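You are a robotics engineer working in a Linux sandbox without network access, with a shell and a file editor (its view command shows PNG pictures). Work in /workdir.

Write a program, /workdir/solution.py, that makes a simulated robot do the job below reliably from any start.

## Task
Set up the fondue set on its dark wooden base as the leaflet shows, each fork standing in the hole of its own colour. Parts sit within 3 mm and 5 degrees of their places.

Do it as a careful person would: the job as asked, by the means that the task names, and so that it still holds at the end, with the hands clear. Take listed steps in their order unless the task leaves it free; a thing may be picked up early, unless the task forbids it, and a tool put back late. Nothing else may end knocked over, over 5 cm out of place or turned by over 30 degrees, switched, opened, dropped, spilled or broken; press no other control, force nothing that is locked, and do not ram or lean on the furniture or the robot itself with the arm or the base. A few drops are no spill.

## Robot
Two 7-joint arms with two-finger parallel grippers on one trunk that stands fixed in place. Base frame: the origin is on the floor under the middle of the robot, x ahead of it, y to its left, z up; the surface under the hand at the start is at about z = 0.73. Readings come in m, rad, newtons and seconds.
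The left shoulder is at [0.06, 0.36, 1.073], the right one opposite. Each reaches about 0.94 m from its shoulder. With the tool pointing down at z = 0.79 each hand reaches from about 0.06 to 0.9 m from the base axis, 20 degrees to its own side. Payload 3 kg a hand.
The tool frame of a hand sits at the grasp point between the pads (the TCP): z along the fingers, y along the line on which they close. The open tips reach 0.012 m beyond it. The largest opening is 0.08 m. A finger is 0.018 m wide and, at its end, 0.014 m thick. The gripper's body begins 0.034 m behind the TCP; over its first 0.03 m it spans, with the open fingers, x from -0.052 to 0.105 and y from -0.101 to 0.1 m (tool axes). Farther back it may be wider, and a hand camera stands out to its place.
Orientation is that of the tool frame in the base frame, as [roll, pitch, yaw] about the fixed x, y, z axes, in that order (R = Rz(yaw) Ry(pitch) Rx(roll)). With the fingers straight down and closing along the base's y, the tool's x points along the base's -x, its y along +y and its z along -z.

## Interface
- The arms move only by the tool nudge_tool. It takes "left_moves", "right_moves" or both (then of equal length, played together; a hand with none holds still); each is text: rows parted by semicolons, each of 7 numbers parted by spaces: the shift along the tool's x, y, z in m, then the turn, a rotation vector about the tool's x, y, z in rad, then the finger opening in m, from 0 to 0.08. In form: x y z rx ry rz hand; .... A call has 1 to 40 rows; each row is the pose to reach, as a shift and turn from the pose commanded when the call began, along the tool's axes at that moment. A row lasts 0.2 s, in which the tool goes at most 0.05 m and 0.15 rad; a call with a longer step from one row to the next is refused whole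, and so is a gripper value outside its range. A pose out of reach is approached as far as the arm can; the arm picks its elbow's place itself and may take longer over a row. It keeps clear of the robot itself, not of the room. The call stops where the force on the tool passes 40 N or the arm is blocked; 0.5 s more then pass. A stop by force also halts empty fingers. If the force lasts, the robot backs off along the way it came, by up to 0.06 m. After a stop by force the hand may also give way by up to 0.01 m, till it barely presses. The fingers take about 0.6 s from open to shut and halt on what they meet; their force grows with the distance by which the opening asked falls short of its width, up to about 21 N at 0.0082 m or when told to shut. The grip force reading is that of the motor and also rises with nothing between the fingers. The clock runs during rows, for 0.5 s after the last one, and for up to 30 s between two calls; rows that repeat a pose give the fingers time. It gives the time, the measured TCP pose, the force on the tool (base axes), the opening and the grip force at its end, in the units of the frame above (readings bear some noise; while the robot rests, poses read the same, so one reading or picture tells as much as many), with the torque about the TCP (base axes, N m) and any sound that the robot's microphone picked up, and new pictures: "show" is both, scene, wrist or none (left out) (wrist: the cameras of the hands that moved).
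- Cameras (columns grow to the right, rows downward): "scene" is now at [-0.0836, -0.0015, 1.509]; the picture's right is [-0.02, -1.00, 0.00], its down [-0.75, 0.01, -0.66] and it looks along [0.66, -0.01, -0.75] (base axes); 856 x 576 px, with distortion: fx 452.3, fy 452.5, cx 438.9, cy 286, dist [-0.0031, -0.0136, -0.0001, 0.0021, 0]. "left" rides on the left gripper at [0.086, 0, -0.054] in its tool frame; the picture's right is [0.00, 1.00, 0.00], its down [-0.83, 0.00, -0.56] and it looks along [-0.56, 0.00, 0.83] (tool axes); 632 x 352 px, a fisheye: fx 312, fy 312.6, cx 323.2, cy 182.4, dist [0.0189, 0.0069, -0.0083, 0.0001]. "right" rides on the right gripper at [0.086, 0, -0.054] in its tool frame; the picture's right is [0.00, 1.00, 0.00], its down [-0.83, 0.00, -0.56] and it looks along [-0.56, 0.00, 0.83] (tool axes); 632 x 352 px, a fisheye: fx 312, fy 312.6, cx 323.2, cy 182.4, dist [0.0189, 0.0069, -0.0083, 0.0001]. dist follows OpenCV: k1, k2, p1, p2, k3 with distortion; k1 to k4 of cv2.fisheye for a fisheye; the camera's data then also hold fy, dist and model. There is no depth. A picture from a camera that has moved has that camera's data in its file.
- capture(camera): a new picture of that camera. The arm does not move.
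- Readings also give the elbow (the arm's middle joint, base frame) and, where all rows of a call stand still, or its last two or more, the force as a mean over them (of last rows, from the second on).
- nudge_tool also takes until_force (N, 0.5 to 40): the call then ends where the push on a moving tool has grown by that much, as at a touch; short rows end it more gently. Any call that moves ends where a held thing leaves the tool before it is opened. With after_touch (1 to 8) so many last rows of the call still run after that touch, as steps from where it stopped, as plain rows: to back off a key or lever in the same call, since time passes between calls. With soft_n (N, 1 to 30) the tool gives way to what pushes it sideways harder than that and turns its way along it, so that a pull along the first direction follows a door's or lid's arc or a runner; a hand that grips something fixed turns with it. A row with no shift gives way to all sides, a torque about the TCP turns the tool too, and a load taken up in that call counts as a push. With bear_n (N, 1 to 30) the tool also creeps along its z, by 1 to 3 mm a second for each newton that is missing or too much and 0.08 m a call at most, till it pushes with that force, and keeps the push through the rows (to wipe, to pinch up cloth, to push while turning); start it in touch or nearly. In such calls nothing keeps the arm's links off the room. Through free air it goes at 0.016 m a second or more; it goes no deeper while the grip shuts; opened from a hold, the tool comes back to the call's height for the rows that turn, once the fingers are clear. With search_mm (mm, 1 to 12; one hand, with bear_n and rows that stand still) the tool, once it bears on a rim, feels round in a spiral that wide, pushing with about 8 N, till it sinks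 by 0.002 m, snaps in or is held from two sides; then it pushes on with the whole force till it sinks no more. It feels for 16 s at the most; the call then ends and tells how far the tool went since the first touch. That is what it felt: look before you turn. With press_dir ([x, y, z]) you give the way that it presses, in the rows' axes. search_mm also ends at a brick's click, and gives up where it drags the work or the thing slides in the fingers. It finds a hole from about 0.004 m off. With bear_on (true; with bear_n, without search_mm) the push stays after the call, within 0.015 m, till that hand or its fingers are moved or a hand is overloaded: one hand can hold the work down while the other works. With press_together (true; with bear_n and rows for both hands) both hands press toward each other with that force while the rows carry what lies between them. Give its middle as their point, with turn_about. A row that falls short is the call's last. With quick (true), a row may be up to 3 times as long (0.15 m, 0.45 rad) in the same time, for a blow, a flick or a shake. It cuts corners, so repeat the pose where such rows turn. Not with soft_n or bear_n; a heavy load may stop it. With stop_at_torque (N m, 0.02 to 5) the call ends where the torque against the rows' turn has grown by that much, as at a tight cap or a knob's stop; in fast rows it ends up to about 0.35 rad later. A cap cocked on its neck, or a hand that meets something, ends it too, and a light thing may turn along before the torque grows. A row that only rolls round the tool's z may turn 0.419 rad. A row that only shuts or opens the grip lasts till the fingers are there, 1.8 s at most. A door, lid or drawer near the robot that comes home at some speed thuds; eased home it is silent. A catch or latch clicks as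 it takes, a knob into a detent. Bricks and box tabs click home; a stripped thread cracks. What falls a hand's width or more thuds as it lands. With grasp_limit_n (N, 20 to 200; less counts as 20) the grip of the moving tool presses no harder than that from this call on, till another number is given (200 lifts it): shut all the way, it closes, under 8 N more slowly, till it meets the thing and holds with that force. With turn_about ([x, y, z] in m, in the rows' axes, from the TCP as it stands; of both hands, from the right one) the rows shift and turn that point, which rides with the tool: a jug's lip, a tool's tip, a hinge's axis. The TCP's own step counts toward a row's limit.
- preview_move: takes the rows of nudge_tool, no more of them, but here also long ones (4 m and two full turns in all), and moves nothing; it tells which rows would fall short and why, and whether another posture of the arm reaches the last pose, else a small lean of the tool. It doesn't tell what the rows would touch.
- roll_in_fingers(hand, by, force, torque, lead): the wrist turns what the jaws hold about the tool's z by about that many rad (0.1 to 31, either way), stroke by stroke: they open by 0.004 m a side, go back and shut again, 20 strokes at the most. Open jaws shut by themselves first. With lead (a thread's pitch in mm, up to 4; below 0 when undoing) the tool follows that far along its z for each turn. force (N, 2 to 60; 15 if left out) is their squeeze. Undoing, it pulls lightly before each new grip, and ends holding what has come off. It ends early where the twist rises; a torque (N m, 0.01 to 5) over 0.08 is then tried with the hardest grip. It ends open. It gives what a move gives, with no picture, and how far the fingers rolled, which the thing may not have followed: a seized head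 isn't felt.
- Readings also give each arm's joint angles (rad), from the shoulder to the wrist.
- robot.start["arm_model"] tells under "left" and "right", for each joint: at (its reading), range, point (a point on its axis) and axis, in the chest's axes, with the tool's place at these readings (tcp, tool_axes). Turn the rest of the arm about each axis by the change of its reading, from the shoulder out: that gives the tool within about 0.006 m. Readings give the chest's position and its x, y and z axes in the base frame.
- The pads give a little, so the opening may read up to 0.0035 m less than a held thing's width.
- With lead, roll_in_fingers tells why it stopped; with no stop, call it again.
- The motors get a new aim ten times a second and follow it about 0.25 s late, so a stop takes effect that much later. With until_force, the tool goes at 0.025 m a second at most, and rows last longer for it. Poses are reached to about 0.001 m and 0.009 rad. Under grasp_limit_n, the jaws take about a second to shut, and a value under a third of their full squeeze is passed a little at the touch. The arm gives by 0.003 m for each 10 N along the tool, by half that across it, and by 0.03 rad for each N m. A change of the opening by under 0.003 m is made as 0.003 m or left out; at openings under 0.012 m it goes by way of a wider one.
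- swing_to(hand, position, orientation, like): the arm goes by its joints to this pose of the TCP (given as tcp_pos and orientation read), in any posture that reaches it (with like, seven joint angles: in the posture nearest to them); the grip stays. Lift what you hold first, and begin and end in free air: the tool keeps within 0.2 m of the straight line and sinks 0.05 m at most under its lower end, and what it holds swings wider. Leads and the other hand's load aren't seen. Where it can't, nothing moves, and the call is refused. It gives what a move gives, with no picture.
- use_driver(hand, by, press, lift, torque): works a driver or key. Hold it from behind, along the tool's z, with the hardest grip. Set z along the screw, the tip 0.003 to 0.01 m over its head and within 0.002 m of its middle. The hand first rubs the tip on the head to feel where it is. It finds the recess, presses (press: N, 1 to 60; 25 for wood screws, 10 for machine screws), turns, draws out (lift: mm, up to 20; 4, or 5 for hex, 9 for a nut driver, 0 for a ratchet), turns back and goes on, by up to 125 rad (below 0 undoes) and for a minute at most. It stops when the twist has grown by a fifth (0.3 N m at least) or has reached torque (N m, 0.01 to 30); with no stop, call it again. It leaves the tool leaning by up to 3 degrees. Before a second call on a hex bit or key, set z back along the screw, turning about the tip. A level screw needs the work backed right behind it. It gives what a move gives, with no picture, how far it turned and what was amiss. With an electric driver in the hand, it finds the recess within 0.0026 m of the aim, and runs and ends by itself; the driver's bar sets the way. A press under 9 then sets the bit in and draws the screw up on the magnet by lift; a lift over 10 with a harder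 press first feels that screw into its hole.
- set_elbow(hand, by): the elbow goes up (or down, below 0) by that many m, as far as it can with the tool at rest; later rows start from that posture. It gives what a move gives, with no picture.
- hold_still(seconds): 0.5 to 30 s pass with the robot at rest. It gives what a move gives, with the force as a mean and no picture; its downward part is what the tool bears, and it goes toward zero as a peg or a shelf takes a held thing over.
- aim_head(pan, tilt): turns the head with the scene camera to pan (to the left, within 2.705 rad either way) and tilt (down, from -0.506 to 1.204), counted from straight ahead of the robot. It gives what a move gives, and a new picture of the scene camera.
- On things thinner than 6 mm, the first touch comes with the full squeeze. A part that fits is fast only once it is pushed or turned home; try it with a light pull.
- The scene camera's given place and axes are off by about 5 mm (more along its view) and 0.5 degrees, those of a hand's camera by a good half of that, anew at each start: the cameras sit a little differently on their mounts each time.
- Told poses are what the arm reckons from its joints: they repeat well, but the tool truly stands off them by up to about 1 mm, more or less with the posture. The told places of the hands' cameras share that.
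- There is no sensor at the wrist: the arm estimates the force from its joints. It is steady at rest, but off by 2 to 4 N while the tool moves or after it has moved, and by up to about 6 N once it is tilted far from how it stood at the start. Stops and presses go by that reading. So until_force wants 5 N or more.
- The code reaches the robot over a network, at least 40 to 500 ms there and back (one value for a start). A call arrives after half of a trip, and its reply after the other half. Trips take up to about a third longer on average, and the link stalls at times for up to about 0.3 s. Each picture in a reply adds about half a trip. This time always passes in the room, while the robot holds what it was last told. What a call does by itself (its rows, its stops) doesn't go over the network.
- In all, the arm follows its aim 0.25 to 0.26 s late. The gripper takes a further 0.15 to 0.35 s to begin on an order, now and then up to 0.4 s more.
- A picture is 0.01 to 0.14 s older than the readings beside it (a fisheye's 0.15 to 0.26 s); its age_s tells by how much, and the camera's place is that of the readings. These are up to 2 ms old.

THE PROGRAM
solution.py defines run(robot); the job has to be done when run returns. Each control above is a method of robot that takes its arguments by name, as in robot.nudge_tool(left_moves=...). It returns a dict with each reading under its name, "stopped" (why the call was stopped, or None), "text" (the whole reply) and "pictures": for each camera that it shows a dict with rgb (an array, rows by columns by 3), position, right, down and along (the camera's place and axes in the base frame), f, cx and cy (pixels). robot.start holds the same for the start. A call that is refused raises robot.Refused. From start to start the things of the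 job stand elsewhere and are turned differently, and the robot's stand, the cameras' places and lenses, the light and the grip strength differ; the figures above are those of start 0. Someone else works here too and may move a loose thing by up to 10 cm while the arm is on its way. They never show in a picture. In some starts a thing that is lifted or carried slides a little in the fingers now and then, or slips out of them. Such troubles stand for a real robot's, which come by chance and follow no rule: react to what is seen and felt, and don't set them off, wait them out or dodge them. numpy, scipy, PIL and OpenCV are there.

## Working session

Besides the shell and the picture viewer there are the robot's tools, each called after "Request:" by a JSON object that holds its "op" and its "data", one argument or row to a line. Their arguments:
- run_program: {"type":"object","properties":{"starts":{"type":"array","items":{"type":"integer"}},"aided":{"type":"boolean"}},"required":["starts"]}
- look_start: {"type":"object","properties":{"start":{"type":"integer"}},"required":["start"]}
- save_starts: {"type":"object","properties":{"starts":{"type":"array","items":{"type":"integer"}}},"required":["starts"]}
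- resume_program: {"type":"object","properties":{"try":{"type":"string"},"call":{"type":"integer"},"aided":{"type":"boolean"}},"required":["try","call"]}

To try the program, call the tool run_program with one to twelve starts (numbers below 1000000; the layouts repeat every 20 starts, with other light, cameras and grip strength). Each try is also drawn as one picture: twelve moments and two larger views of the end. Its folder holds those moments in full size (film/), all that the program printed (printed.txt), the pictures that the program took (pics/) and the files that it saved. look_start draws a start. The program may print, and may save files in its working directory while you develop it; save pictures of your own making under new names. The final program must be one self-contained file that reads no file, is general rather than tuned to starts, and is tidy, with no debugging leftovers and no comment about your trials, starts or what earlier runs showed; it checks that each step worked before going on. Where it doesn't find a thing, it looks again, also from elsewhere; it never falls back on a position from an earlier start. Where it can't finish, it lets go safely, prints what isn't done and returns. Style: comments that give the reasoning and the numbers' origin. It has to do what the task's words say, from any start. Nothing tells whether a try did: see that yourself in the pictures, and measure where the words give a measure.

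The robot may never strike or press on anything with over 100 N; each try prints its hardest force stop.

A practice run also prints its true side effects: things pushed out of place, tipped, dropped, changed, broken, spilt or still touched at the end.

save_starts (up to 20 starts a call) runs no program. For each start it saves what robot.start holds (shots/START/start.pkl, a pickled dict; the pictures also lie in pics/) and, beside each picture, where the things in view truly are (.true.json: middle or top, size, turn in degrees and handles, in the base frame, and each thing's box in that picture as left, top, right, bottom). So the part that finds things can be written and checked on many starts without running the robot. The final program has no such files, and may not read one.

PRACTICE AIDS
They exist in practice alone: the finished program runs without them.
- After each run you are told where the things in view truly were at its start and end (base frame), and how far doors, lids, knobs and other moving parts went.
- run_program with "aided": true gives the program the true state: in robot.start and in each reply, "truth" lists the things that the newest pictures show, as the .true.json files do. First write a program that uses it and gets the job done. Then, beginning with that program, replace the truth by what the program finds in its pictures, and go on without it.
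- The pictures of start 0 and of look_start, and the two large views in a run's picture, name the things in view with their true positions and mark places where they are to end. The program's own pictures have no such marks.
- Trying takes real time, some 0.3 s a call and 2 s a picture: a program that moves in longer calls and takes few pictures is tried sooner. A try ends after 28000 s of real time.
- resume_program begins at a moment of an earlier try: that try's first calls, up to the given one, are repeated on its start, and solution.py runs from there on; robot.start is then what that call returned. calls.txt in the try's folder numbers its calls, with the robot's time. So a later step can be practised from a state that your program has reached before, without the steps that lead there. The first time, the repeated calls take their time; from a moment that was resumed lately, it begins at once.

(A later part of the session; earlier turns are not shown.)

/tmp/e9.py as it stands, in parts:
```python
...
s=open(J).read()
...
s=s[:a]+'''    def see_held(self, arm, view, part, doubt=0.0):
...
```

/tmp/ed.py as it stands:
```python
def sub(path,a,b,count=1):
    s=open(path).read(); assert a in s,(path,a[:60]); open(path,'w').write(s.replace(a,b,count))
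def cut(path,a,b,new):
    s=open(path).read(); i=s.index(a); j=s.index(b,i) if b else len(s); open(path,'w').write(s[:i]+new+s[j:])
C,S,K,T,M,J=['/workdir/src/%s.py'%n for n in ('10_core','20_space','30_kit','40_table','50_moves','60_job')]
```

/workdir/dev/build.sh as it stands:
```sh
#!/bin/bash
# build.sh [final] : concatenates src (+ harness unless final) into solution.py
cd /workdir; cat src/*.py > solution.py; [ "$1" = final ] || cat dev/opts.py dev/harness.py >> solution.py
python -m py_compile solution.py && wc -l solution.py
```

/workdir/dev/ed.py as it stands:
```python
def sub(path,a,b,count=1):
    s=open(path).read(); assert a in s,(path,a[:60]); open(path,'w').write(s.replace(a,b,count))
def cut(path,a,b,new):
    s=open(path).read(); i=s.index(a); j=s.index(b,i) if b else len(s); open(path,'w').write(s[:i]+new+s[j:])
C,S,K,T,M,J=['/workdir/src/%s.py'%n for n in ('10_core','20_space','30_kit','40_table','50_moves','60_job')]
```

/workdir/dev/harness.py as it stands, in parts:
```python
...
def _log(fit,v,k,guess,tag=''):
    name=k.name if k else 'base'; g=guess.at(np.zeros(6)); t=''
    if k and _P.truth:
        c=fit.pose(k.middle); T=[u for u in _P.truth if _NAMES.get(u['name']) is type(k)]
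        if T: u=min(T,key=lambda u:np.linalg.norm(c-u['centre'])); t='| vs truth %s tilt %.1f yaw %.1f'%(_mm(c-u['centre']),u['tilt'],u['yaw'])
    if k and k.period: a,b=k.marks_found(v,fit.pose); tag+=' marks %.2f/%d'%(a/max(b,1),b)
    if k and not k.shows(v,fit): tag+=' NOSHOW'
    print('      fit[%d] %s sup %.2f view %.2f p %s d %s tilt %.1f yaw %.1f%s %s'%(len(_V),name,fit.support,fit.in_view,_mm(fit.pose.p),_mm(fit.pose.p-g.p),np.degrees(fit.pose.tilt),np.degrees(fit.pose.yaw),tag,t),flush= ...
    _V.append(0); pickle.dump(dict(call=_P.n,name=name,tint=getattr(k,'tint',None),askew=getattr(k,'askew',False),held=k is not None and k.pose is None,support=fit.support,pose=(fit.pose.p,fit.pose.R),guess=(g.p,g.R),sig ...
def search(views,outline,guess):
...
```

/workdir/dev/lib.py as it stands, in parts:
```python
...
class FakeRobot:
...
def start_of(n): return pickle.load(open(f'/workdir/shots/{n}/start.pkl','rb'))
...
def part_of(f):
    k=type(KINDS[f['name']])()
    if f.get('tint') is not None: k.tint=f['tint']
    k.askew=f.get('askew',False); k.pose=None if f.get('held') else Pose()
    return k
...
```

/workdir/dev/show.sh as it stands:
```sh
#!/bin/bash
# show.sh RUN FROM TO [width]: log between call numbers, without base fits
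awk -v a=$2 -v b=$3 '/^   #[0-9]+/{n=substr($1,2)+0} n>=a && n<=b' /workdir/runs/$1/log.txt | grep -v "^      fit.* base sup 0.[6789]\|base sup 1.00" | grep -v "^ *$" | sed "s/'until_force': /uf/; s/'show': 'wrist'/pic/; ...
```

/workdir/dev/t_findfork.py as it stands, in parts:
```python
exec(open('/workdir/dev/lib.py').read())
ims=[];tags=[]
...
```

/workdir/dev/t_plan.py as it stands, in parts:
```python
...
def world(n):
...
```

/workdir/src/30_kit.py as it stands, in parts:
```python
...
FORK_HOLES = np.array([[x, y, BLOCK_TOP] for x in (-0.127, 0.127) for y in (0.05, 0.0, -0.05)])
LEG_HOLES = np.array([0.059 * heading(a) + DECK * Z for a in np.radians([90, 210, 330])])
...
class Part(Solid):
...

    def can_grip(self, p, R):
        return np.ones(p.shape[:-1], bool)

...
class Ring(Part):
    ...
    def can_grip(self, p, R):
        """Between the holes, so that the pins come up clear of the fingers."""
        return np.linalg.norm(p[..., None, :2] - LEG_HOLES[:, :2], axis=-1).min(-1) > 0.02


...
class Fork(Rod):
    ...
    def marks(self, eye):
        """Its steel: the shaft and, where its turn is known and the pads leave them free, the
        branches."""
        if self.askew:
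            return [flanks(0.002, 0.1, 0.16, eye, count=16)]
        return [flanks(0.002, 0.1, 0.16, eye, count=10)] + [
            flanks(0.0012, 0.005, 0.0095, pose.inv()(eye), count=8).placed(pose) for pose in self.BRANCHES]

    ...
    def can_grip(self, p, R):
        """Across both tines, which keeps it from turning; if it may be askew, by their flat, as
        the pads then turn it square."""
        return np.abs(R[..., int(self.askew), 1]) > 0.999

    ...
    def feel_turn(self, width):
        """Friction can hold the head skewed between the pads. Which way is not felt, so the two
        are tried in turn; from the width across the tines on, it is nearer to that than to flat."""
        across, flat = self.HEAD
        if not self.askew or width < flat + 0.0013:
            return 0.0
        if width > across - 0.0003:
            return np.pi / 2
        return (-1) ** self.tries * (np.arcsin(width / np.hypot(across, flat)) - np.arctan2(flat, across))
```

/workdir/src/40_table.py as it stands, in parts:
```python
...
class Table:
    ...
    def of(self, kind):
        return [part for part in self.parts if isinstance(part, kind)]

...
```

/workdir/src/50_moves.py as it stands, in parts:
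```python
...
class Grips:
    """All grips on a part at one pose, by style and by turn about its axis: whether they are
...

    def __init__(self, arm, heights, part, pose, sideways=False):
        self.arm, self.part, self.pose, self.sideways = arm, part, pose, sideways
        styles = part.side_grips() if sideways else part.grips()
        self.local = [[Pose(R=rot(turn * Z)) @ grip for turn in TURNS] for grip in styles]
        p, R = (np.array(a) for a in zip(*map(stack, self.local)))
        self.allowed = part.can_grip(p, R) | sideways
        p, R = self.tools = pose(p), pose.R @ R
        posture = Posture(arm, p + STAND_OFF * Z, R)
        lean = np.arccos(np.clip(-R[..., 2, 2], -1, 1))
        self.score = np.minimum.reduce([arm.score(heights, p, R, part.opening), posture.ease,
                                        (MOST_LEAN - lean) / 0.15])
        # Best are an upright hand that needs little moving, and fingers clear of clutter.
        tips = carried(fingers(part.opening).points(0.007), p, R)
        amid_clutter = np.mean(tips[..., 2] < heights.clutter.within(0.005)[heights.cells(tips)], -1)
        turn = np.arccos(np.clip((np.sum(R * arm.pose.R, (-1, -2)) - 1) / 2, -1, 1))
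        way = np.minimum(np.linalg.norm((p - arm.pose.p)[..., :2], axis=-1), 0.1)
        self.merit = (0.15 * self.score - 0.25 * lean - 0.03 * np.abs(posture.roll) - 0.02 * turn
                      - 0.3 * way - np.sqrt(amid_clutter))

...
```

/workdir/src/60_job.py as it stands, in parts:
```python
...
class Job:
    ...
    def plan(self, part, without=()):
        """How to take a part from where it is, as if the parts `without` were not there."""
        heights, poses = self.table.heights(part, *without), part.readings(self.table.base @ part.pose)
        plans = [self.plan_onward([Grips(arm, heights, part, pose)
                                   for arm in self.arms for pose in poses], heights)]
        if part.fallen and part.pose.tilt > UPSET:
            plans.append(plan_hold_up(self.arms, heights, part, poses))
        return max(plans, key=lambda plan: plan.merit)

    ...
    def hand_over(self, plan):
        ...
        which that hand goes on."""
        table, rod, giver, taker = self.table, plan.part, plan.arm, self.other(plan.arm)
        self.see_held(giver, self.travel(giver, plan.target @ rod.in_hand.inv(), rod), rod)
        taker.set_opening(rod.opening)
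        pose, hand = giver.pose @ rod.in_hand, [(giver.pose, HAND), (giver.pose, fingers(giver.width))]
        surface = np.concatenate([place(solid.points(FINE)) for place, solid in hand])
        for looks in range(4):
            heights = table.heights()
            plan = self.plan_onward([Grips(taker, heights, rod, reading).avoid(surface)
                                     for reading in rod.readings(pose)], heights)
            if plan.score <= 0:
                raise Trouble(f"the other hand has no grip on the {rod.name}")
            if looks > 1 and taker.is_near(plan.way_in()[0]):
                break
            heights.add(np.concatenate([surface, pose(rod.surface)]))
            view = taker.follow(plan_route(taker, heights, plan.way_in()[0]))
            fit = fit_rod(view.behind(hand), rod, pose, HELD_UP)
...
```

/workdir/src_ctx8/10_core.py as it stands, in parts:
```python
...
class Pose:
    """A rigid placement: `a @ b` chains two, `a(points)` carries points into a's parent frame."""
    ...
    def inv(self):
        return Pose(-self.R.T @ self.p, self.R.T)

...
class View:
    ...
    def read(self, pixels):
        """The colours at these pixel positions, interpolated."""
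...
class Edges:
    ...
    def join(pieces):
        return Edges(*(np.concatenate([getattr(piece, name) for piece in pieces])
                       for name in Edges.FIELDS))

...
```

```bash
cd /workdir; cat > dev/t_flat.py <<'EOF'
import sys; sys.argv=sys.argv[:1]; __name__='x'
exec(open('/workdir/dev/t_plan.py').read())
for n in (0,3,4,6,10,12,15,16,19):
    T=world(n); st=start_of(n); job=Job(FakeRobot(st)); job.table=T; F=T.of(Fork); out=[]; t0=time.time()
    for k,z in ((Cup,.0097),(Crown,.0395),(Ring,.0894),(Pot,.093),(Collar,.1645)):
        if T.of(k): T.of(k)[0].pose=Pose(z*Z)
    for l,h in zip(T.of(Leg),LEG_HOLES): l.pose=Pose(h-.008*Z)
    for i,f in enumerate(F):
        f.seat=Pose(FORK_HOLES[i]-.035*Z); s=[]
        for askew in (False,True):
            f.askew=askew; pl=job.plan(f); s.append('%.1f%s'%(pl.score,'' if np.linalg.norm((T.base.inv()@pl.target).p-f.seat.p)<.002 else '*'))
        f.pose=f.seat; s.append('%.1f'%job.plan(f).score); out.append('/'.join(s))
    print(n,' '.join(out),'%.0fs'%(time.time()-t0),flush=True)
EOF
python dev/t_flat.py
```

```text
0 0.7/1.0/1.0 0.7/1.0/1.0 0.7/1.0/1.0 0.7/1.0/1.0 0.7/1.0/1.0 1.0/1.0/1.0 4s
3 0.7/1.0/1.0 0.7/1.0/1.0 0.7/1.0/1.0 0.7/1.0/1.0 0.7/1.0/1.0 1.0/1.0/1.0 4s
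4 0.7/0.9/1.0 0.7/1.0/1.0 0.7/1.0/1.0 0.7/1.0/1.0 0.7/1.0/1.0 1.0/1.0/1.0 4s
6 0.7/1.0/1.0 0.7/1.0/1.0 0.7/1.0/1.0 0.7/1.0/1.0 0.7/1.0/1.0 1.0/1.0/1.0 4s
10 0.7/1.0/1.0 0.7/1.0/1.0 0.7/0.6/0.6 0.7/1.0/1.0 0.7/0.7/0.7 0.3/-0.4/-0.4 6s
12 0.7/1.0/1.0 0.7/1.0/1.0 0.7/1.0/1.0 0.7/1.0/1.0 0.7/1.0/1.0 1.0/1.0/1.0 4s
15 0.7/1.0/1.0 0.7/1.0/1.0 0.7/1.0/1.0 0.7/1.0/1.0 0.7/1.0/1.0 1.0/0.9/0.9 4s
16 0.7/1.0/1.0 0.7/0.9/1.0 0.5/0.6/0.6 0.7/1.0/1.0 0.4/0.8/0.9 0.6/0.3/0.3 3s
19 0.7/1.0/1.0 0.7/1.0/1.0 0.7/1.0/1.0 0.7/1.0/1.0 0.7/1.0/1.0 1.0/1.0/1.0 4s
```

```bash
cd /workdir; cat > /tmp/e2.py <<'EOF'
exec(open('/workdir/dev/ed.py').read())
sub(K,"def can_grip(self, p, R):","def can_grip(self, p, R, askew):",9)
sub(K,"int(self.askew)","int(askew)")
sub(K,"        if self.askew:\n            return [flanks","        if self.askew or self.pose is None and abs(self.gripped.R[1, 1]) > 0.5:\n            return [flanks")
sub(K,"""        if not self.askew or width < flat + 0.0013:
            return 0.0
""","""        self.askew &= width > flat + 0.0013
        if not self.askew:
            return 0.0
""")
sub(M,"pose, sideways=False","pose, askew=False, sideways=False")
sub(M,"part.can_grip(p, R)","part.can_grip(p, R, askew)")
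sub(J,"Grips(arm, heights, part, pose)","Grips(arm, heights, part, pose, part.askew)")
sub(J,"Grips(taker, heights, rod, reading)","Grips(taker, heights, rod, reading, askew=True)")
L='/workdir/dev/lib.py'
sub(L,"k.pose=None if f.get('held') else Pose()","k.pose=None if f.get('held') else Pose(); k.gripped=Pose(R=f.get('gR'))")
H='/workdir/dev/harness.py'
sub(H,"held=k is not None and k.pose is None,","held=k is not None and k.pose is None,gR=k.gripped.R if k and k.gripped else None,")
EOF
python /tmp/e2.py; dev/build.sh; sed -i 's/for n in (0,3,4,6,10,12,15,16,19)/for n in (10,16)/' dev/t_flat.py; python dev/t_flat.py
```

```text
2289 solution.py
10 0.7/1.0/1.0 0.7/1.0/1.0 0.7/0.6/0.6 0.7/1.0/1.0 0.7/0.7/0.7 0.3/1.0*/-0.4 5s
16 0.7/1.0/1.0 0.7/0.9/1.0 0.5/0.6/0.6 0.7/1.0/1.0 0.4/0.8/0.9 0.6/0.3/0.3 3s
```

Request:
{"op": "run_program", "data": {
  "starts": [110,106,112],
  "aided": true
}}

```text
start 110: the program ran to its end; ended at 2295 s after 378 calls; force stops 0; side effects: none; picture: runs/018_start110/film.png
truly, at the start (base frame, m): burner cup middle [0.547, -0.032, 0.754], turned -19.0 degrees; burner crown middle [0.625, -0.12, 0.751], turned 90.0 degrees; stand leg middle [0.615, -0.2, 0.786], turned 90.0 degrees; stand leg middle [0.615, -0.245, 0.786], turned 90.0 degrees; stand leg middle [0.615, -0.29, 0.786], turned 90.0 degrees; pot ring middle [0.795, -0.48, 0.751], turned 90.0 degrees; cheese pot middle [0.784, 0.103, 0.779], turned 75.0 degrees; splash collar middle [0.637, -0.4, 0.751], turned 90.0 degrees; fondue fork middle [0.625, 0.203, 0.836], turned 90.0 degrees; fondue fork middle [0.625, 0.077, 0.836], turned 90.0 degrees; fondue fork middle [0.625, 0.245, 0.836], turned 90.0 degrees; fondue fork middle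 [0.625, 0.035, 0.836], turned 90.0 degrees; fondue fork middle [0.625, 0.161, 0.836], turned 90.0 degrees; fondue fork middle [0.625, 0.119, 0.836], turned 90.0 degrees; fondue leaflet middle [0.45, -0.35, 0.863], turned 90.0 degrees; peg middle [0.46, 0.15, 0.738], turned 174.0 degrees
truly, at the end (base frame, m): burner cup middle [0.781, -0.15, 0.767], turned 6.0 degrees; burner crown middle [0.781, -0.15, 0.79], turned 120.0 degrees; stand leg middle [0.809, -0.099, 0.794], turned -156.0 degrees; stand leg middle [0.81, -0.201, 0.794], turned 158.0 degrees; stand leg middle [0.721, -0.151, 0.794], turned 77.0 degrees; pot ring middle [0.78, -0.15, 0.833], turned 90.0 degrees; cheese pot middle [0.78, -0.149, 0.871], turned 90.0 degrees; splash collar middle [0.78, -0.149, 0.915], turned 141.0 degrees; fondue fork middle [0.831, -0.277, 0.846], turned 91.0 degrees; fondue fork middle [0.78, -0.278, 0.846], turned 91.0 degrees; fondue fork middle [0.73, -0.277, 0.846], turned 90.0 degrees; fondue fork middle [0.627, 0.034, 0.836], turned 90.0 degrees; fondue fork middle [0.626, 0.16, 0.836], turned 90.0 degrees; fondue fork middle [0.626, 0.118, 0.836], turned 90.0 degrees; teal t-shirt middle [0.518, 0.528, 0.752], its own corners (two of the hem, then the upper outer ends) [[0.476, 0.548, 0.731], [0.511, 0.514, 0.752], [0.434, 0.595, 0.733], [0.486, 0.454, 0.731]], the middle of its top edge [0.617, 0.606, 0.734], 24% lying open; fondue leaflet middle [0.45, -0.35, 0.863], turned 90.0 degrees
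 TROUBLES ['#21 stopped in row 5 (right hand): the held thing left the tool; the comma', '#196 the fork is not where it seemed to be', '#222 the fork is not where it seemed to be', '#247 the fork is not where it seemed to be', '#273 the fork is not where it seemed to be', '#299 the fork is not where it seemed to be', '#325 the fork is not where it seemed to be', '#350 the fork is not where it seemed to be', '#376 the fork is not where it seemed to be', '#377 the fork did not get to its place'] misfits cu0.5 cr0.5 le0.3 le0.3 le0.4 ri0.2 po0.3 co0.3 fo0.4 fo0.4 fo0.2 foinf fo80.1 fo58.8 ['Not done: the fork did not get to its place. Not in place: fork, fork, fork.\n']

start 106: the program ran to its end; ended at 658 s after 194 calls; force stops 0; side effects: none; picture: runs/018_start106/film.png
truly, at the start (base frame, m): burner cup middle [0.474, 0.131, 0.757], turned -103.0 degrees; burner crown middle [0.525, -0.17, 0.751], turned 90.0 degrees; stand leg middle [0.515, -0.25, 0.786], turned 90.0 degrees; stand leg middle [0.515, -0.295, 0.786], turned 90.0 degrees; stand leg middle [0.515, -0.34, 0.786], turned 90.0 degrees; pot ring middle [0.695, -0.53, 0.751], turned 90.0 degrees; cheese pot middle [0.708, 0.087, 0.779], turned 159.0 degrees; splash collar middle [0.537, -0.45, 0.751], turned 90.0 degrees; fondue fork middle [0.525, 0.153, 0.836], turned 90.0 degrees; fondue fork middle [0.525, 0.027, 0.836], turned 90.0 degrees; fondue fork middle [0.525, 0.195, 0.836], turned 90.0 degrees; fondue fork middle [0.525, -0.015, 0.836], turned 90.0 degrees; fondue fork middle [0.525, 0.111, 0.836], turned 90.0 degrees; fondue fork middle [0.525, 0.069, 0.836], turned 90.0 degrees; fondue leaflet middle [0.35, -0.4, 0.863], turned 90.0 degrees; peg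 middle [0.355, 0.155, 0.738], turned -175.0 degrees
truly, at the end (base frame, m): burner cup middle [0.676, -0.199, 0.767], turned -125.0 degrees; burner crown middle [0.677, -0.198, 0.79], turned 91.0 degrees; stand leg middle [0.706, -0.148, 0.794], turned 76.0 degrees; stand leg middle [0.706, -0.251, 0.794], turned 91.0 degrees; stand leg middle [0.618, -0.2, 0.794], turned 96.0 degrees; pot ring middle [0.677, -0.199, 0.833], turned -150.0 degrees; cheese pot middle [0.677, -0.2, 0.871], turned 90.0 degrees; splash collar middle [0.677, -0.199, 0.915], turned 75.0 degrees; fondue fork middle [0.727, -0.326, 0.846], turned 90.0 degrees; fondue fork middle [0.677, -0.326, 0.846], turned 90.0 degrees; fondue fork middle [0.627, -0.326, 0.846], turned 90.0 degrees; fondue fork middle [0.727, -0.073, 0.846], turned 90.0 degrees; fondue fork middle [0.677, -0.072, 0.846], turned 91.0 degrees; fondue fork middle [0.627, -0.073, 0.846], turned 90.0 degrees; fondue leaflet middle [0.35, -0.4, 0.863], turned 90.0 degrees; teal t-shirt middle [0.418, 0.478, 0.752], its own corners (two of the hem, then the upper outer ends) [[0.376, 0.498, 0.731], [0.411, 0.464, 0.752], [0.334, 0.545, 0.733], [0.386, 0.404, 0.731]], the middle of its top edge [0.517, 0.556, 0.734], 24% lying open
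 TROUBLES [] misfits cu0.4 cr0.4 le0.2 le0.3 le0.2 ri0.2 po0.1 co0.2 fo0.5 fo0.7 fo0.1 fo0.3 fo0.3 fo0.1 []

start 112: the program ran to its end; ended at 756 s after 206 calls; force stops 0; side effects: none; picture: runs/018_start112/film.png
truly, at the start (base frame, m): burner cup middle [0.466, 0.21, 0.757], turned 140.0 degrees; burner crown middle [0.45, 0.106, 0.748], turned -153.0 degrees; stand leg middle [0.515, -0.1, 0.786], turned 90.0 degrees; stand leg middle [0.515, -0.145, 0.786], turned 90.0 degrees; stand leg middle [0.515, -0.19, 0.786], turned 90.0 degrees; pot ring middle [0.695, -0.38, 0.751], turned 90.0 degrees; cheese pot middle [0.669, 0.327, 0.779], turned -20.0 degrees; splash collar middle [0.537, -0.3, 0.751], turned 90.0 degrees; fondue fork middle [0.525, 0.303, 0.836], turned 90.0 degrees; fondue fork middle [0.525, 0.177, 0.836], turned 90.0 degrees; fondue fork middle [0.525, 0.345, 0.836], turned 90.0 degrees; fondue fork middle [0.525, 0.135, 0.836], turned 90.0 degrees; fondue fork middle [0.525, 0.261, 0.836], turned 90.0 degrees; fondue fork middle [0.525, 0.219, 0.836], turned 90.0 degrees; fondue parts board middle [0.615, -0.05, 0.749], turned 90.0 degrees; fondue leaflet middle [0.348, -0.277, 0.863], turned 90.0 degrees
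truly, at the end (base frame, m): burner cup middle [0.677, -0.05, 0.767], turned 148.0 degrees; burner crown middle [0.677, -0.049, 0.79], turned -121.0 degrees; stand leg middle [0.706, -0.101, 0.794], turned 83.0 degrees; stand leg middle [0.618, -0.05, 0.794], turned 91.0 degrees; pot ring middle [0.677, -0.05, 0.833], turned -150.0 degrees; cheese pot middle [0.677, -0.051, 0.871], turned -90.0 degrees; splash collar middle [0.678, -0.051, 0.915], turned 104.0 degrees; fondue fork middle [0.727, -0.177, 0.846], turned 89.0 degrees; fondue fork middle [0.677, -0.177, 0.846], turned 90.0 degrees; fondue fork middle [0.651, -0.131, 0.765], turned -96.0 degrees; fondue fork middle [0.525, 0.135, 0.836], turned 90.0 degrees; fondue fork middle [0.525, 0.261, 0.836], turned 90.0 degrees; fondue fork middle [0.525, 0.219, 0.836], turned 90.0 degrees; teal t-shirt middle [0.418, 0.628, 0.752], its own corners (two of the hem, then the upper outer ends) [[0.376, 0.648, 0.731], [0.411, 0.614, 0.752], [0.334, 0.695, 0.733], [0.386, 0.554, 0.731]], the middle of its top edge [0.517, 0.706, 0.734], 24% lying open
 TROUBLES ['#20 stopped in row 8 (right hand): the held thing left the tool; the comma', '#77 the leg has slid too far in the fingers to be carried', '#177 stopped in row 3 (left hand): the held thing left the tool; the comman', '#184 no grip on the fork has room and reach', '#189 no grip on the fork has room and reach', '#192 no grip on the fork has room and reach', '#195 no grip on the fork has room and reach', '#198 no grip on the fork has room and reach', '#201 no grip on the fork has room and reach', '#204 no grip on the fork has room and reach', '#205 the fork did not get to its place'] misfits cu0.3 cr0.4 le0.2 le0.2 le0.2 ri0.3 po0.4 co0.4 fo0.3 fo0.1 foinf fo70.4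 fo79.6 fo58.5 ['Not done: the fork did not get to its place. Not in place: fork, fork, fork, fork.\n']
```

```bash
cd /workdir; dev/show.sh 018_start110 166 200 200; echo ------; dev/show.sh 018_start112 170 190 200
```

```text
 #166 t542 R rows 3 {} -> p [625.3 243.2 914.4] F [ 0.7 1.9 -0.1] w 8.0 e11/0 
 #167 t545 R rows 11 {pic} -> p [624.8 243.9 979.9] F [-1.2 1.9 -0.1] w 8.0 e10/0 
 fit[162] fork sup 0.48 view 1.00 p [619.8 242.6 804.3] d [-4.5 0.4 0.1] tilt 1.6 yaw 90.4 held tcp [ 0.1 0.1 175.4] best 0.48 [-0. 0. -0.] marks 1.00/52 | vs truth [-1.6 -1.3 0.2] tilt 0.0 yaw 90.0
INSERT fork
 #168 t552 R rows 29 {pic} -> p [ 732.8 -277.3 990.6] F [-2.1 2. 1.2] w 8.0 e32/-2 
 fit[163] fork sup 0.65 view 1.00 p [ 738.3 -278.1 815. ] d [5.2 0.2 0.1] tilt 2.0 yaw 90.7 held tcp [ 0.1 -0.1 175.4] best 0.66 [-0.1 0. 0.2] marks 0.88/52 | vs truth [-0.1 -1.2 -0.1] tilt 2.0 yaw 91
 #169 t555 R rows 10 {uf8, pic} -> p [ 731.6 -277.5 968.9] F [-1.3 0.4 -1.3] w 8.0 e34/-2 
 fit[165] fork sup 0.61 view 1.00 p [ 730.7 -279.5 793.5] d [-0. 0. -0.] tilt 0.3 yaw 90.3 kept tcp [ 0.1 -0.1 175.4] best 0.66 [-0.7 0.3 0.9] marks 0.89/52 | vs truth [-0.1 -1. -0.5] tilt 0.0 yaw 90.
 #170 t557 R rows 4 {uf8, pic} -> p [ 731.5 -277.3 964.4] F [-0.4 1.2 0.3] w 8.0 e35/-1 
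 fit[167] fork sup 0.64 view 1.00 p [ 731. -279.3 788.9] d [-0. -0. -0.] tilt 0.3 yaw 90.3 kept tcp [ 0.1 -0.1 175.4] best 0.66 [-0.6 0.2 0.4] marks 0.89/52 | vs truth [ 0.2 -0.8 -0.1] tilt 0.0 yaw 90
 #171 t565 R rows 32 {uf6} -> p [ 731.7 -276.1 924.4] F [-0.2 0.5 0.1] w 8.0 TOUCH e38/-2 
 #172 t566 R rows 1 {} -> p [ 731.7 -276.5 925. ] F [ 0.7 0.9 -0.7] w 8.0 e38/-2 
 #173 t567 R rows 3 {} -> p [ 731.6 -276.4 925.1] F [ 0.7 0.9 -0.6] w 17.9 e38/-2 
 #174 t570 R rows 10 {pic} -> p [ 731.2 -276.9 995.4] F [-0.7 0.1 1.4] w 17.9 e31/-2 
 fit[170] fork sup 0.81 view 0.73 p [ 729.6 -278.6 749.3] d [-1.1 0.3 0. ] tilt 0.4 yaw 90.6 marks 0.89/52 | vs truth [ 0.3 -1.6 0.3] tilt 0.0 yaw 90.0
 => fork off [0.2 0.4 0. ] tilt 0.4 yaw -0.0 misfit 0.15
CARRY fork
 plan fork right score 0.78 merit 0.67 lean 30 grip [ -0. 0. 175.] target [127. -50. 10.]
 #175 t575 R rows 17 {pic} -> p [622.9 35.2 983.8] F [-0.6 1.3 -2. ] w 17.9 e58/-4 
 fit[171] fork sup 1.00 view 0.59 p [625.9 31.9 739. ] d [ 0.3 -0.2 -0. ] tilt 0.2 yaw 90.6 marks 1.00/52 NOSHOW | vs truth [-0.8 -1.9 0. ] tilt 0.0 yaw 90.0
 find fork False 10s
SEEK fork
 #176 t588 R rows 9 {pic} -> p [ 553.1 -6.5 1031.3] F [-0.9 1.7 0.3] w 17.9 e18/0 
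 find fork True 10s
 fit[172] fork sup 0.99 view 0.75 p [625.8 31.7 739. ] d [-0. 0. -0.] tilt 0.3 yaw 90.6 FOUND marks 0.97/38 | vs truth [-0.8 -2. 0. ] tilt 0.0 yaw 90.0
 #177 t600 R rows 6 {pic} -> p [546. -13.6 968.7] F [-1.3 0.9 1. ] w 17.9 e17/0 
 fit[173] fork sup 0.99 view 0.77 p [625.7 32. 738.9] d [ 0.1 -0.1 -0.1] tilt 0.1 yaw 90.6 marks 0.98/46 | vs truth [-1.4 -1.8 -0.1] tilt 0.0 yaw 90.0
 plan fork right score 0.75 merit 0.62 lean 30 grip [ 0. 0. 175.] target [127. -50. 10.]
 #178 t602 R rows 7 {pic} -> p [625.3 33.8 984.8] F [-1.1 0.9 0.4] w 17.9 e63/-5 
 fit[174] fork sup 1.00 view 0.59 p [625.3 32.1 739. ] d [-0.3 0. 0. ] tilt 0.2 yaw 90.6 marks 1.00/52 NOSHOW | vs truth [-1.5 -1.6 0. ] tilt 0.0 yaw 90.0
 find fork False 9s
SEEK fork
 #179 t615 R rows 9 {pic} -> p [ 554.8 -8.4 1029.7] F [-0.5 1. 2.5] w 17.9 e20/0 
 find fork True 9s
 fit[175] fork sup 0.99 view 0.75 p [626.2 31.8 739. ] d [ 0. -0. 0.] tilt 0.3 yaw 90.6 FOUND marks 0.97/38 | vs truth [-0.5 -1.9 0. ] tilt 0.0 yaw 90.0
 #180 t626 R rows 6 {pic} -> p [545.8 -13.7 969.5] F [-0.4 1.3 1.4] w 17.9 e18/0 
 fit[176] fork sup 0.99 view 0.77 p [625.1 31.9 739.1] d [-0.5 -0.2 0. ] tilt 0.4 yaw 90.5 marks 1.00/46 | vs truth [-1.4 -1.7 0. ] tilt 0.0 yaw 90.0
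 plan fork right score 0.79 merit 0.66 lean 30 grip [ 0. 0. 175.] target [127. -50. 10.]
 #181 t628 R rows 7 {pic} -> p [626.2 34.8 984.7] F [-2.2 3. -0.7] w 17.9 e68/-7 
 fit[177] fork sup 1.00 view 0.59 p [626.2 32. 739. ] d [ 0.6 -0.1 -0.1] tilt 0.2 yaw 90.5 marks 1.00/52 NOSHOW | vs truth [-1. -1.7 -0. ] tilt 0.0 yaw 90.0
 find fork False 10s
SEEK fork
 #182 t641 R rows 9 {pic} -> p [ 553.9 -8.7 1029.9] F [-0.6 1.4 0.1] w 17.9 e22/0 
 find fork True 9s
 fit[178] fork sup 1.00 view 0.75 p [626.1 32.2 739. ] d [ 0. -0. -0.] tilt 0.1 yaw 90.6 FOUND marks 0.99/38 | vs truth [-0.7 -1.7 0. ] tilt 0.0 yaw 90.0
 #183 t652 R rows 6 {pic} -> p [546.9 -13.4 968.9] F [-1.6 2. 0.4] w 17.9 e22/0 
 fit[179] fork sup 0.96 view 0.77 p [625.7 32.4 738.9] d [ 0.1 0.3 -0.1] tilt 0.2 yaw 90.7 marks 0.97/46 | vs truth [-1.6 -1.7 -0.1] tilt 0.0 yaw 90.0
 plan fork right score 0.73 merit 0.59 lean 30 grip [ 0. 0. 175.] target [127. -50. 10.]
 #184 t655 R rows 7 {pic} -> p [625.4 33.2 984. ] F [-1.7 1.8 0.3] w 17.9 e74/-8 
 fit[180] fork sup 1.00 view 0.59 p [626.3 32. 739. ] d [ 0.7 -0.1 -0. ] tilt 0.2 yaw 90.7 marks 1.00/52 NOSHOW | vs truth [-0.8 -1.6 0. ] tilt 0.0 yaw 90.0
 find fork False 11s
SEEK fork
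 #185 t669 R rows 9 {pic} -> p [ 553.8 -7.7 1030.9] F [-1.3 0.9 1.3] w 17.9 e25/-1 
 find fork True 9s
 fit[181] fork sup 1.00 view 0.75 p [625.6 32.4 739.1] d [-0. 0. 0.] tilt 0.4 yaw 90.7 FOUND marks 1.00/38 | vs truth [-0.8 -1.2 0. ] tilt 0.0 yaw 90.0
 #186 t680 R rows 6 {pic} -> p [546.5 -13.4 968.9] F [-1.5 1.5 -0.5] w 17.9 e24/0 
 fit[182] fork sup 0.99 view 0.77 p [625.4 31.8 739. ] d [-0.2 -0.3 0. ] tilt 0.2 yaw 90.6 marks 0.98/46 | vs truth [-1.5 -1.9 0. ] tilt 0.0 yaw 90.0
 plan fork right score 0.76 merit 0.63 lean 30 grip [ 0. 0. 175.] target [127. -50. 10.]
 #187 t683 R rows 7 {pic} -> p [626.1 33.9 984.9] F [-0.7 -0.3 0.5] w 17.9 e79/-10 
 fit[183] fork sup 1.00 view 0.59 p [627.1 31.9 739. ] d [ 1.5 -0.2 0. ] tilt 0.3 yaw 90.6 marks 1.00/52 NOSHOW | vs truth [ 0.3 -1.7 0. ] tilt 0.0 yaw 90.0
 find fork False 11s
SEEK fork
 #188 t697 R rows 9 {pic} -> p [ 553.7 -8.7 1030.5] F [-1.5 0.9 -0.4] w 17.9 e28/-1 
 find fork True 9s
 fit[184] fork sup 0.98 view 0.75 p [626. 32.2 739.1] d [0. 0. 0.] tilt 0.3 yaw 90.6 FOUND marks 0.95/38 | vs truth [-0.5 -1.6 0.1] tilt 0.0 yaw 90.0
 #189 t708 R rows 6 {pic} -> p [546.4 -12.6 969.8] F [-0.2 0.9 2.2] w 17.9 e26/0 
 fit[185] fork sup 0.98 view 0.77 p [625.4 31.9 739.1] d [-0.2 -0.2 0. ] tilt 0.3 yaw 90.6 marks 0.97/46 | vs truth [-1.3 -1.7 0.1] tilt 0.0 yaw 90.0
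 plan fork right score 0.77 merit 0.64 lean 30 grip [ 0. -0. 175.] target [127. -50. 10.]
 #190 t711 R rows 7 {pic} -> p [626.3 33.8 984. ] F [-0.5 0.1 -0.6] w 17.9 e83/-11 
 fit[186] fork sup 0.98 view 0.59 p [625.9 31.9 739. ] d [ 0.3 -0.2 0. ] tilt 0.2 yaw 90.6 marks 0.98/52 NOSHOW | vs truth [-1. -1.8 0. ] tilt 0.0 yaw 90.0
 find fork False 10s
SEEK fork
 #191 t724 R rows 9 {pic} -> p [ 554.1 -8.6 1030.6] F [-0.6 0.2 0.3] w 17.9 e30/-1 
 find fork True 9s
 fit[187] fork sup 0.99 view 0.75 p [626.2 32.3 739. ] d [ 0. -0. 0.] tilt 0.1 yaw 90.6 FOUND marks 0.98/38 | vs truth [-0.6 -1.6 0. ] tilt 0.0 yaw 90.0
 #192 t736 R rows 6 {pic} -> p [547. -12.9 969.9] F [-2.2 1.9 0.6] w 17.9 e28/-1 
 fit[188] fork sup 0.97 view 0.77 p [625.5 31.8 739. ] d [-0.1 -0.3 -0. ] tilt 0.2 yaw 90.6 marks 0.96/46 | vs truth [-1.3 -1.9 0. ] tilt 0.0 yaw 90.0
 plan fork right score 0.77 merit 0.64 lean 30 grip [ -0. 0. 175.] target [127. -50. 10.]
 #193 t738 R rows 7 {pic} -> p [625.7 34.2 983.4] F [-1. 0.5 0. ] w 17.9 e89/-12 
 fit[189] fork sup 1.00 view 0.59 p [626.1 31.8 739.1] d [ 0.5 -0.3 0.1] tilt 0.2 yaw 90.6 marks 1.00/52 NOSHOW | vs truth [-0.7 -1.8 0.1] tilt 0.0 yaw 90.0
 find fork False 10s
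SEEK fork
 #194 t751 R rows 9 {pic} -> p [ 553.9 -8.3 1030.9] F [-1.7 2.2 1.4] w 17.9 e33/-1 
 find fork True 9s
 fit[190] fork sup 0.99 view 0.75 p [626.1 32.1 739. ] d [ 0. -0. 0.] tilt 0.2 yaw 90.6 FOUND marks 0.99/38 | vs truth [-0.8 -1.7 0. ] tilt 0.0 yaw 90.0
 #195 t763 R rows 6 {pic} -> p [546.9 -13.4 969.3] F [-1.5 2.2 0.8] w 17.9 e31/-1 
 fit[191] fork sup 1.00 view 0.77 p [625.1 31.7 739. ] d [-0.5 -0.4 0. ] tilt 0.2 yaw 90.5 marks 1.00/46 | vs truth [-1.6 -2. 0. ] tilt 0.0 yaw 90.0
 plan fork right score 0.77 merit 0.64 lean 30 grip [ 0. 0. 175.] target [127. -50. 10.]
 #196 t765 R rows 7 {pic} -> p [625.6 33.8 983.9] F [-1.8 2.3 -0.1] w 17.9 e95/-14 
 fit[192] fork sup 1.00 view 0.59 p [626.1 32.1 739. ] d [ 0.5 -0. 0. ] tilt 0.2 yaw 90.6 marks 1.00/52 NOSHOW | vs truth [-0.8 -1.6 0. ] tilt 0.0 yaw 90.0
 find fork False 10s
fork: the fork is not where it seemed to be
REVIEW 
 #197 t780 R rows 15 {pic} -> p [ 709.7 -236.1 1040.1] F [-0.9 1.3 0.2] w 17.9 e71/-11 
 fit[194] fork sup 0.91 view 0.72 p [ 781.1 -277.7 749.8] d [-0. -0.2 -0.1] tilt 0.4 yaw 90.5 marks 0.97/38 | vs truth [0.5 0.6 0.8] tilt 0.0 yaw 91.0
 fit[196] fork sup 0.97 view 0.68 p [ 830.3 -276.4 749.8] d [-0.8 0.7 -0.1] tilt 0.1 yaw 90.6 marks 0.94/34 | vs truth [-0.9 0.8 0.8] tilt 0.0 yaw 91.0
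 fit[198] fork sup 0.93 view 0.71 p [ 730.9 -277.8 749.9] d [-0.1 0.3 -0. ] tilt 0.3 yaw 90.5 marks 0.95/36 | vs truth [ 0.6 -0.5 0.9] tilt 0.0 yaw 90.0
CARRY fork
SEEK fork
 #198 t784 R rows 13 {pic} -> p [ 566.9 -25.3 1030.8] F [-1.3 1.4 0.2] w 17.9 e30/-2 
 find fork True 11s
 fit[199] fork sup 0.99 view 0.74 p [626.1 32.1 739.8] d [-0. -0. -0.] tilt 0.1 yaw 90.5 FOUND marks 1.00/38 | vs truth [-1. -1.9 0.8] tilt 0.0 yaw 90.0
 #199 t798 R rows 7 {pic} -> p [546. -12.6 970.5] F [-1.5 1.1 -0.8] w 17.9 e31/-1 
 fit[200] fork sup 0.98 view 0.77 p [625.2 31.5 739.8] d [-1. -1.5 -0.1] tilt 0.1 yaw 90.4 marks 0.98/46 | vs truth [-1.9 -2.5 0.8] tilt 0.0 yaw 90.0
 plan fork right score 0.75 merit 0.62 lean 30 grip [ -0. -0. 175.] target [127. -50. 10.]
 #200 t801 R rows 7 {pic} -> p [625.2 32.9 984.5] F [-2.3 1.4 0.6] w 17.9 e90/-13 
 fit[201] fork sup 1.00 view 0.59 p [626.2 32.4 739.7] d [-0.1 -0.6 -0.1] tilt 0.3 yaw 90.4 marks 1.00/52 NOSHOW | vs truth [-1.3 -1.4 0.7] tilt 0.0 yaw 90.0
 find fork False 9s
SEEK fork
------
 #170 t524 L rows 3 {} -> p [ 420. 619.5 1120.8] F [ 0.2 1.7 -0.5] w 18.0 e41/-2 
 #171 t529 R rows 22 {} -> p [ 423. -621. 1120.2] F [ 1.6 1.9 -0.6] w 18.0 e49/-3 
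 #172 t533 L rows 16 {pic} -> p [525.7 344.3 985. ] F [0.7 2.2 0.6] w 18.0 e0/0 
 fit[160] fork sup 0.97 view 0.74 p [524.7 345.2 739.5] d [-0.6 0.5 -0. ] tilt 0.1 yaw 89.9 marks 1.00/40 | vs truth [-0.1 0.3 0.5] tilt 0.0 yaw 90.0
 plan fork left score 1.00 merit 1.01 lean 15 grip [ 0. -0. 175.] target [-127. 50. 10.]
 GRASP fork left score 1.00 merit 1.01 lean 15 grip [ 0. -0. 175.] target [-127. 50. 10.]
 #173 t538 L rows 19 {uf8} -> p [524.9 345.4 913.9] F [0.8 1.1 0.8] w 18.0 e1/0 
 #174 t539 L rows 3 {} -> p [525. 345.4 913.9] F [0.8 1.1 0.6] w 8.1 e1/0 
 #175 t542 L rows 11 {pic} -> p [524.5 345.2 978.9] F [0.4 1.2 0.1] w 8.1 e0/0 
 fit[161] fork sup 0.47 view 1.00 p [523.9 344.4 804.9] d [-0.9 -0.6 0. ] tilt 0.3 yaw 89.9 held tcp [ 0. -1. 174.4] best 0.51 [ 0.4 -0.2 -1.4] marks 1.00/52 | vs truth [-1. -0.1 0.9] tilt 0.0 yaw 90.
INSERT fork
 #176 t547 L rows 22 {} -> p [574.6 -67.8 985.6] F [-1.5 -0.4 0.8] w 8.1 e21/0 
 #177 t548 L rows 7 {pic} -> p [ 601.4 -123.7 986.9] F [-0.8 -0.2 1.4] w 0.0 TOUCH e29/-2 clock: 548.4 | left_tcp_pos: [0.6014, -0.1237, 0.9869] | left_orientation: [3.088, -0.204, 0.283] | left_conta
 #178 t550 L rows 3 {} -> p [ 601.2 -123.6 987.2] F [-1.5 -0.2 1.4] w 18.0 e28/-2 
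 #179 t552 L rows 9 {pic} -> p [ 601.6 -124.6 1056.7] F [-0.6 1. 1.4] w 18.0 e26/-2 
 fit[162] fork sup 0.42 view 0.79 p [ 599. -118.1 745.8] d [ 2.7 16.4 -0. ] tilt 0.2 yaw 90.0 loose marks 0.43/32 NOSHOW | vs truth [-52. 13.1 77.8] tilt 90.0 yaw -96.0
 fit[163] fork sup 0.44 view 0.80 p [ 598.6 -118. 745.8] d [-0.4 0. -0. ] tilt 0.1 yaw 90.0 loose marks 0.41/32 NOSHOW | vs truth [-52.5 13.2 77.8] tilt 90.0 yaw -96.0
 find fork False 9s
fork: stopped in row 3 (left hand): the held thing left the tool; the commanded pose is now the measured one
REVIEW 
 #180 t566 L rows 19 {pic} -> p [ 617.5 -118.2 1041.1] F [-1.3 1.1 2.3] w 18.0 e3/0 
 fit[165] fork sup 0.87 view 0.72 p [ 675.6 -175.4 749.7] d [-0.6 0.6 -0.1] tilt 0.2 yaw 89.7 marks 1.00/38 | vs truth [-1.8 1.7 0.7] tilt 0.0 yaw 90.0
 fit[167] fork sup 0.77 view 0.68 p [ 725.1 -175.3 749.8] d [-1. 1. -0.1] tilt 0.2 yaw 89.7 marks 0.91/34 | vs truth [-2.1 1.4 0.8] tilt 0.0 yaw 89.0
CARRY fork
SEEK fork
 #181 t568 L rows 6 {pic} -> p [ 535.9 -75.1 1029.5] F [-0.7 1.2 0.8] w 18.0 e4/0 
 find fork True 6s
 fit[168] fork sup 0.96 view 0.83 p [ 552.7 -117.9 765.4] d [ 0. -0. -0.] tilt 91.1 yaw 82.6 FOUND marks 0.94/16 | vs truth [-2.1 0.5 -1.5] tilt 90.0 yaw -96.0
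 #182 t581 L rows 29 {} -> p [ 421.1 620.6 1120.4] F [-0.1 0.5 1.6] w 18.0 e75/-8 
 #183 t586 R rows 21 {} -> p [ 648.3 -274.8 1002.1] F [ 0.9 -1.8 0.3] w 18.0 e11/0 
 #184 t588 R rows 10 {pic} -> p [ 728.7 -152.2 956.3] F [ 0.4 -0.5 1.6] w 18.0 e3/0 
 fit[169] fork sup 0.78 view 1.00 p [ 554.4 -117.3 763.6] d [ 1.1 0.7 -1.6] tilt 88.6 yaw 82.7 loose marks 1.00/32 | vs truth [-0.4 1.5 0.9] tilt 90.0 yaw -96.0
 fit[170] fork sup 0.78 view 1.00 p [ 554.8 -117.3 763.9] d [-0.3 0.3 -1.5] tilt 88.7 yaw 82.7 loose marks 1.00/32 | vs truth [-0.1 1.4 1.1] tilt 90.0 yaw -96.0
 plan fork left score -5.87 merit -9.00 lean 89 grip [ 0. 0. 175.] target [-127. 50. 10.]
 plan fork left score -5.87 merit -9.00 lean 89 grip [ 0. 0. 175.] target [-127. 50. 10.]
 plan fork left score -5.87 merit -9.00 lean 89 grip [ 0. 0. 175.] target [-127. 50. 10.]
 plan fork left score -5.87 merit -9.00 lean 89 grip [ 0. 0. 175.] target [-127. 50. 10.]
fork: no grip on the fork has room and reach
REVIEW 
 #185 t601 R rows 21 {} -> p [ 602.4 -194.8 1038.2] F [ 2.6 -1.8 0.3] w 18.0 e7/0 
 #186 t602 R rows 3 {pic} -> p [ 595.3 -197.6 1040.3] F [ 3.7 -0.8 1.5] w 18.0 e5/0 
 fit[172] fork sup 0.94 view 0.72 p [ 676.7 -178. 749.5] d [0.2 0.2 0. ] tilt 0.3 yaw 89.9 marks 1.00/38 | vs truth [-0.7 -0.6 0.5] tilt 0.0 yaw 90.0
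 fit[174] fork sup 0.97 view 0.71 p [ 725.5 -178.3 749.2] d [-1.1 -0.1 -0.1] tilt 0.3 yaw 90.0 marks 0.94/36 | vs truth [-1.7 -0.9 0.2] tilt 0.0 yaw 89.0
CARRY fork
SEEK fork
 #187 t608 R rows 21 {} -> p [ 729. -155.3 970.5] F [ 1.1 -0.6 0.3] w 18.0 e5/0 
 #188 t609 R rows 3 {pic} -> p [ 731.9 -154.2 959.5] F [ 0. -0.2 1.6] w 18.0 e3/0 
 find fork True 7s
 fit[175] fork sup 0.81 view 1.00 p [ 554.9 -118.3 763.9] d [ 0. -0. -0.] tilt 89.5 yaw 83.1 FOUND marks 0.97/32 | vs truth [ 0.2 1.1 -0.3] tilt 90.0 yaw -96.0
 #189 t620 R rows 16 {pic} -> p [ 619.2 -256.5 930.4] F [2. 0.9 0.6] w 18.0 e9/0 
 fit[176] fork sup 0.87 view 0.91 p [ 554.8 -121.2 765.4] d [ 0.1 0.4 -1.4] tilt 91.6 yaw 86.1 loose marks 0.98/25 | vs truth [ 0.5 3.2 -2.3] tilt 90.0 yaw -96.0
 fit[177] fork sup 0.84 view 0.90 p [ 554.9 -121.6 765.7] d [ 0.1 1.2 -1. ] tilt 91.7 yaw 86.1 loose marks 0.98/25 | vs truth [ 0.6 2.9 -2.1] tilt 90.0 yaw -96.0
 plan fork left score -5.60 merit -9.00 lean 91 grip [ 0. -0. 175.] target [-127. 50. 10.]
 plan fork left score -5.60 merit -9.00 lean 91 grip [ 0. -0. 175.] target [-127. 50. 10.]
 plan fork left score -5.60 merit -9.00 lean 91 grip [ 0. -0. 175.] target [-127. 50. 10.]
 plan fork left score -5.60 merit -9.00 lean 91 grip [ 0. -0. 175.] target [-127. 50. 10.]
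fork: no grip on the fork has room and reach
REVIEW 
 #190 t631 R rows 13 {pic} -> p [ 597.2 -198.7 1040.7] F [ 2.4 -1.4 0.3] w 18.0 e3/0 
 fit[179] fork sup 0.91 view 0.72 p [ 677.2 -178. 749.3] d [ 0.5 -0.3 0. ] tilt 0.5 yaw 90.0 marks 1.00/38 | vs truth [-0.4 -0.4 0.3] tilt 0.0 yaw 90.0
 fit[181] fork sup 0.97 view 0.71 p [ 725.6 -177.9 749.2] d [-1.1 -0.2 -0.1] tilt 0.3 yaw 90.0 marks 0.94/36 | vs truth [-1.6 -0.5 0.2] tilt 0.0 yaw 89.0
CARRY fork
SEEK fork
```

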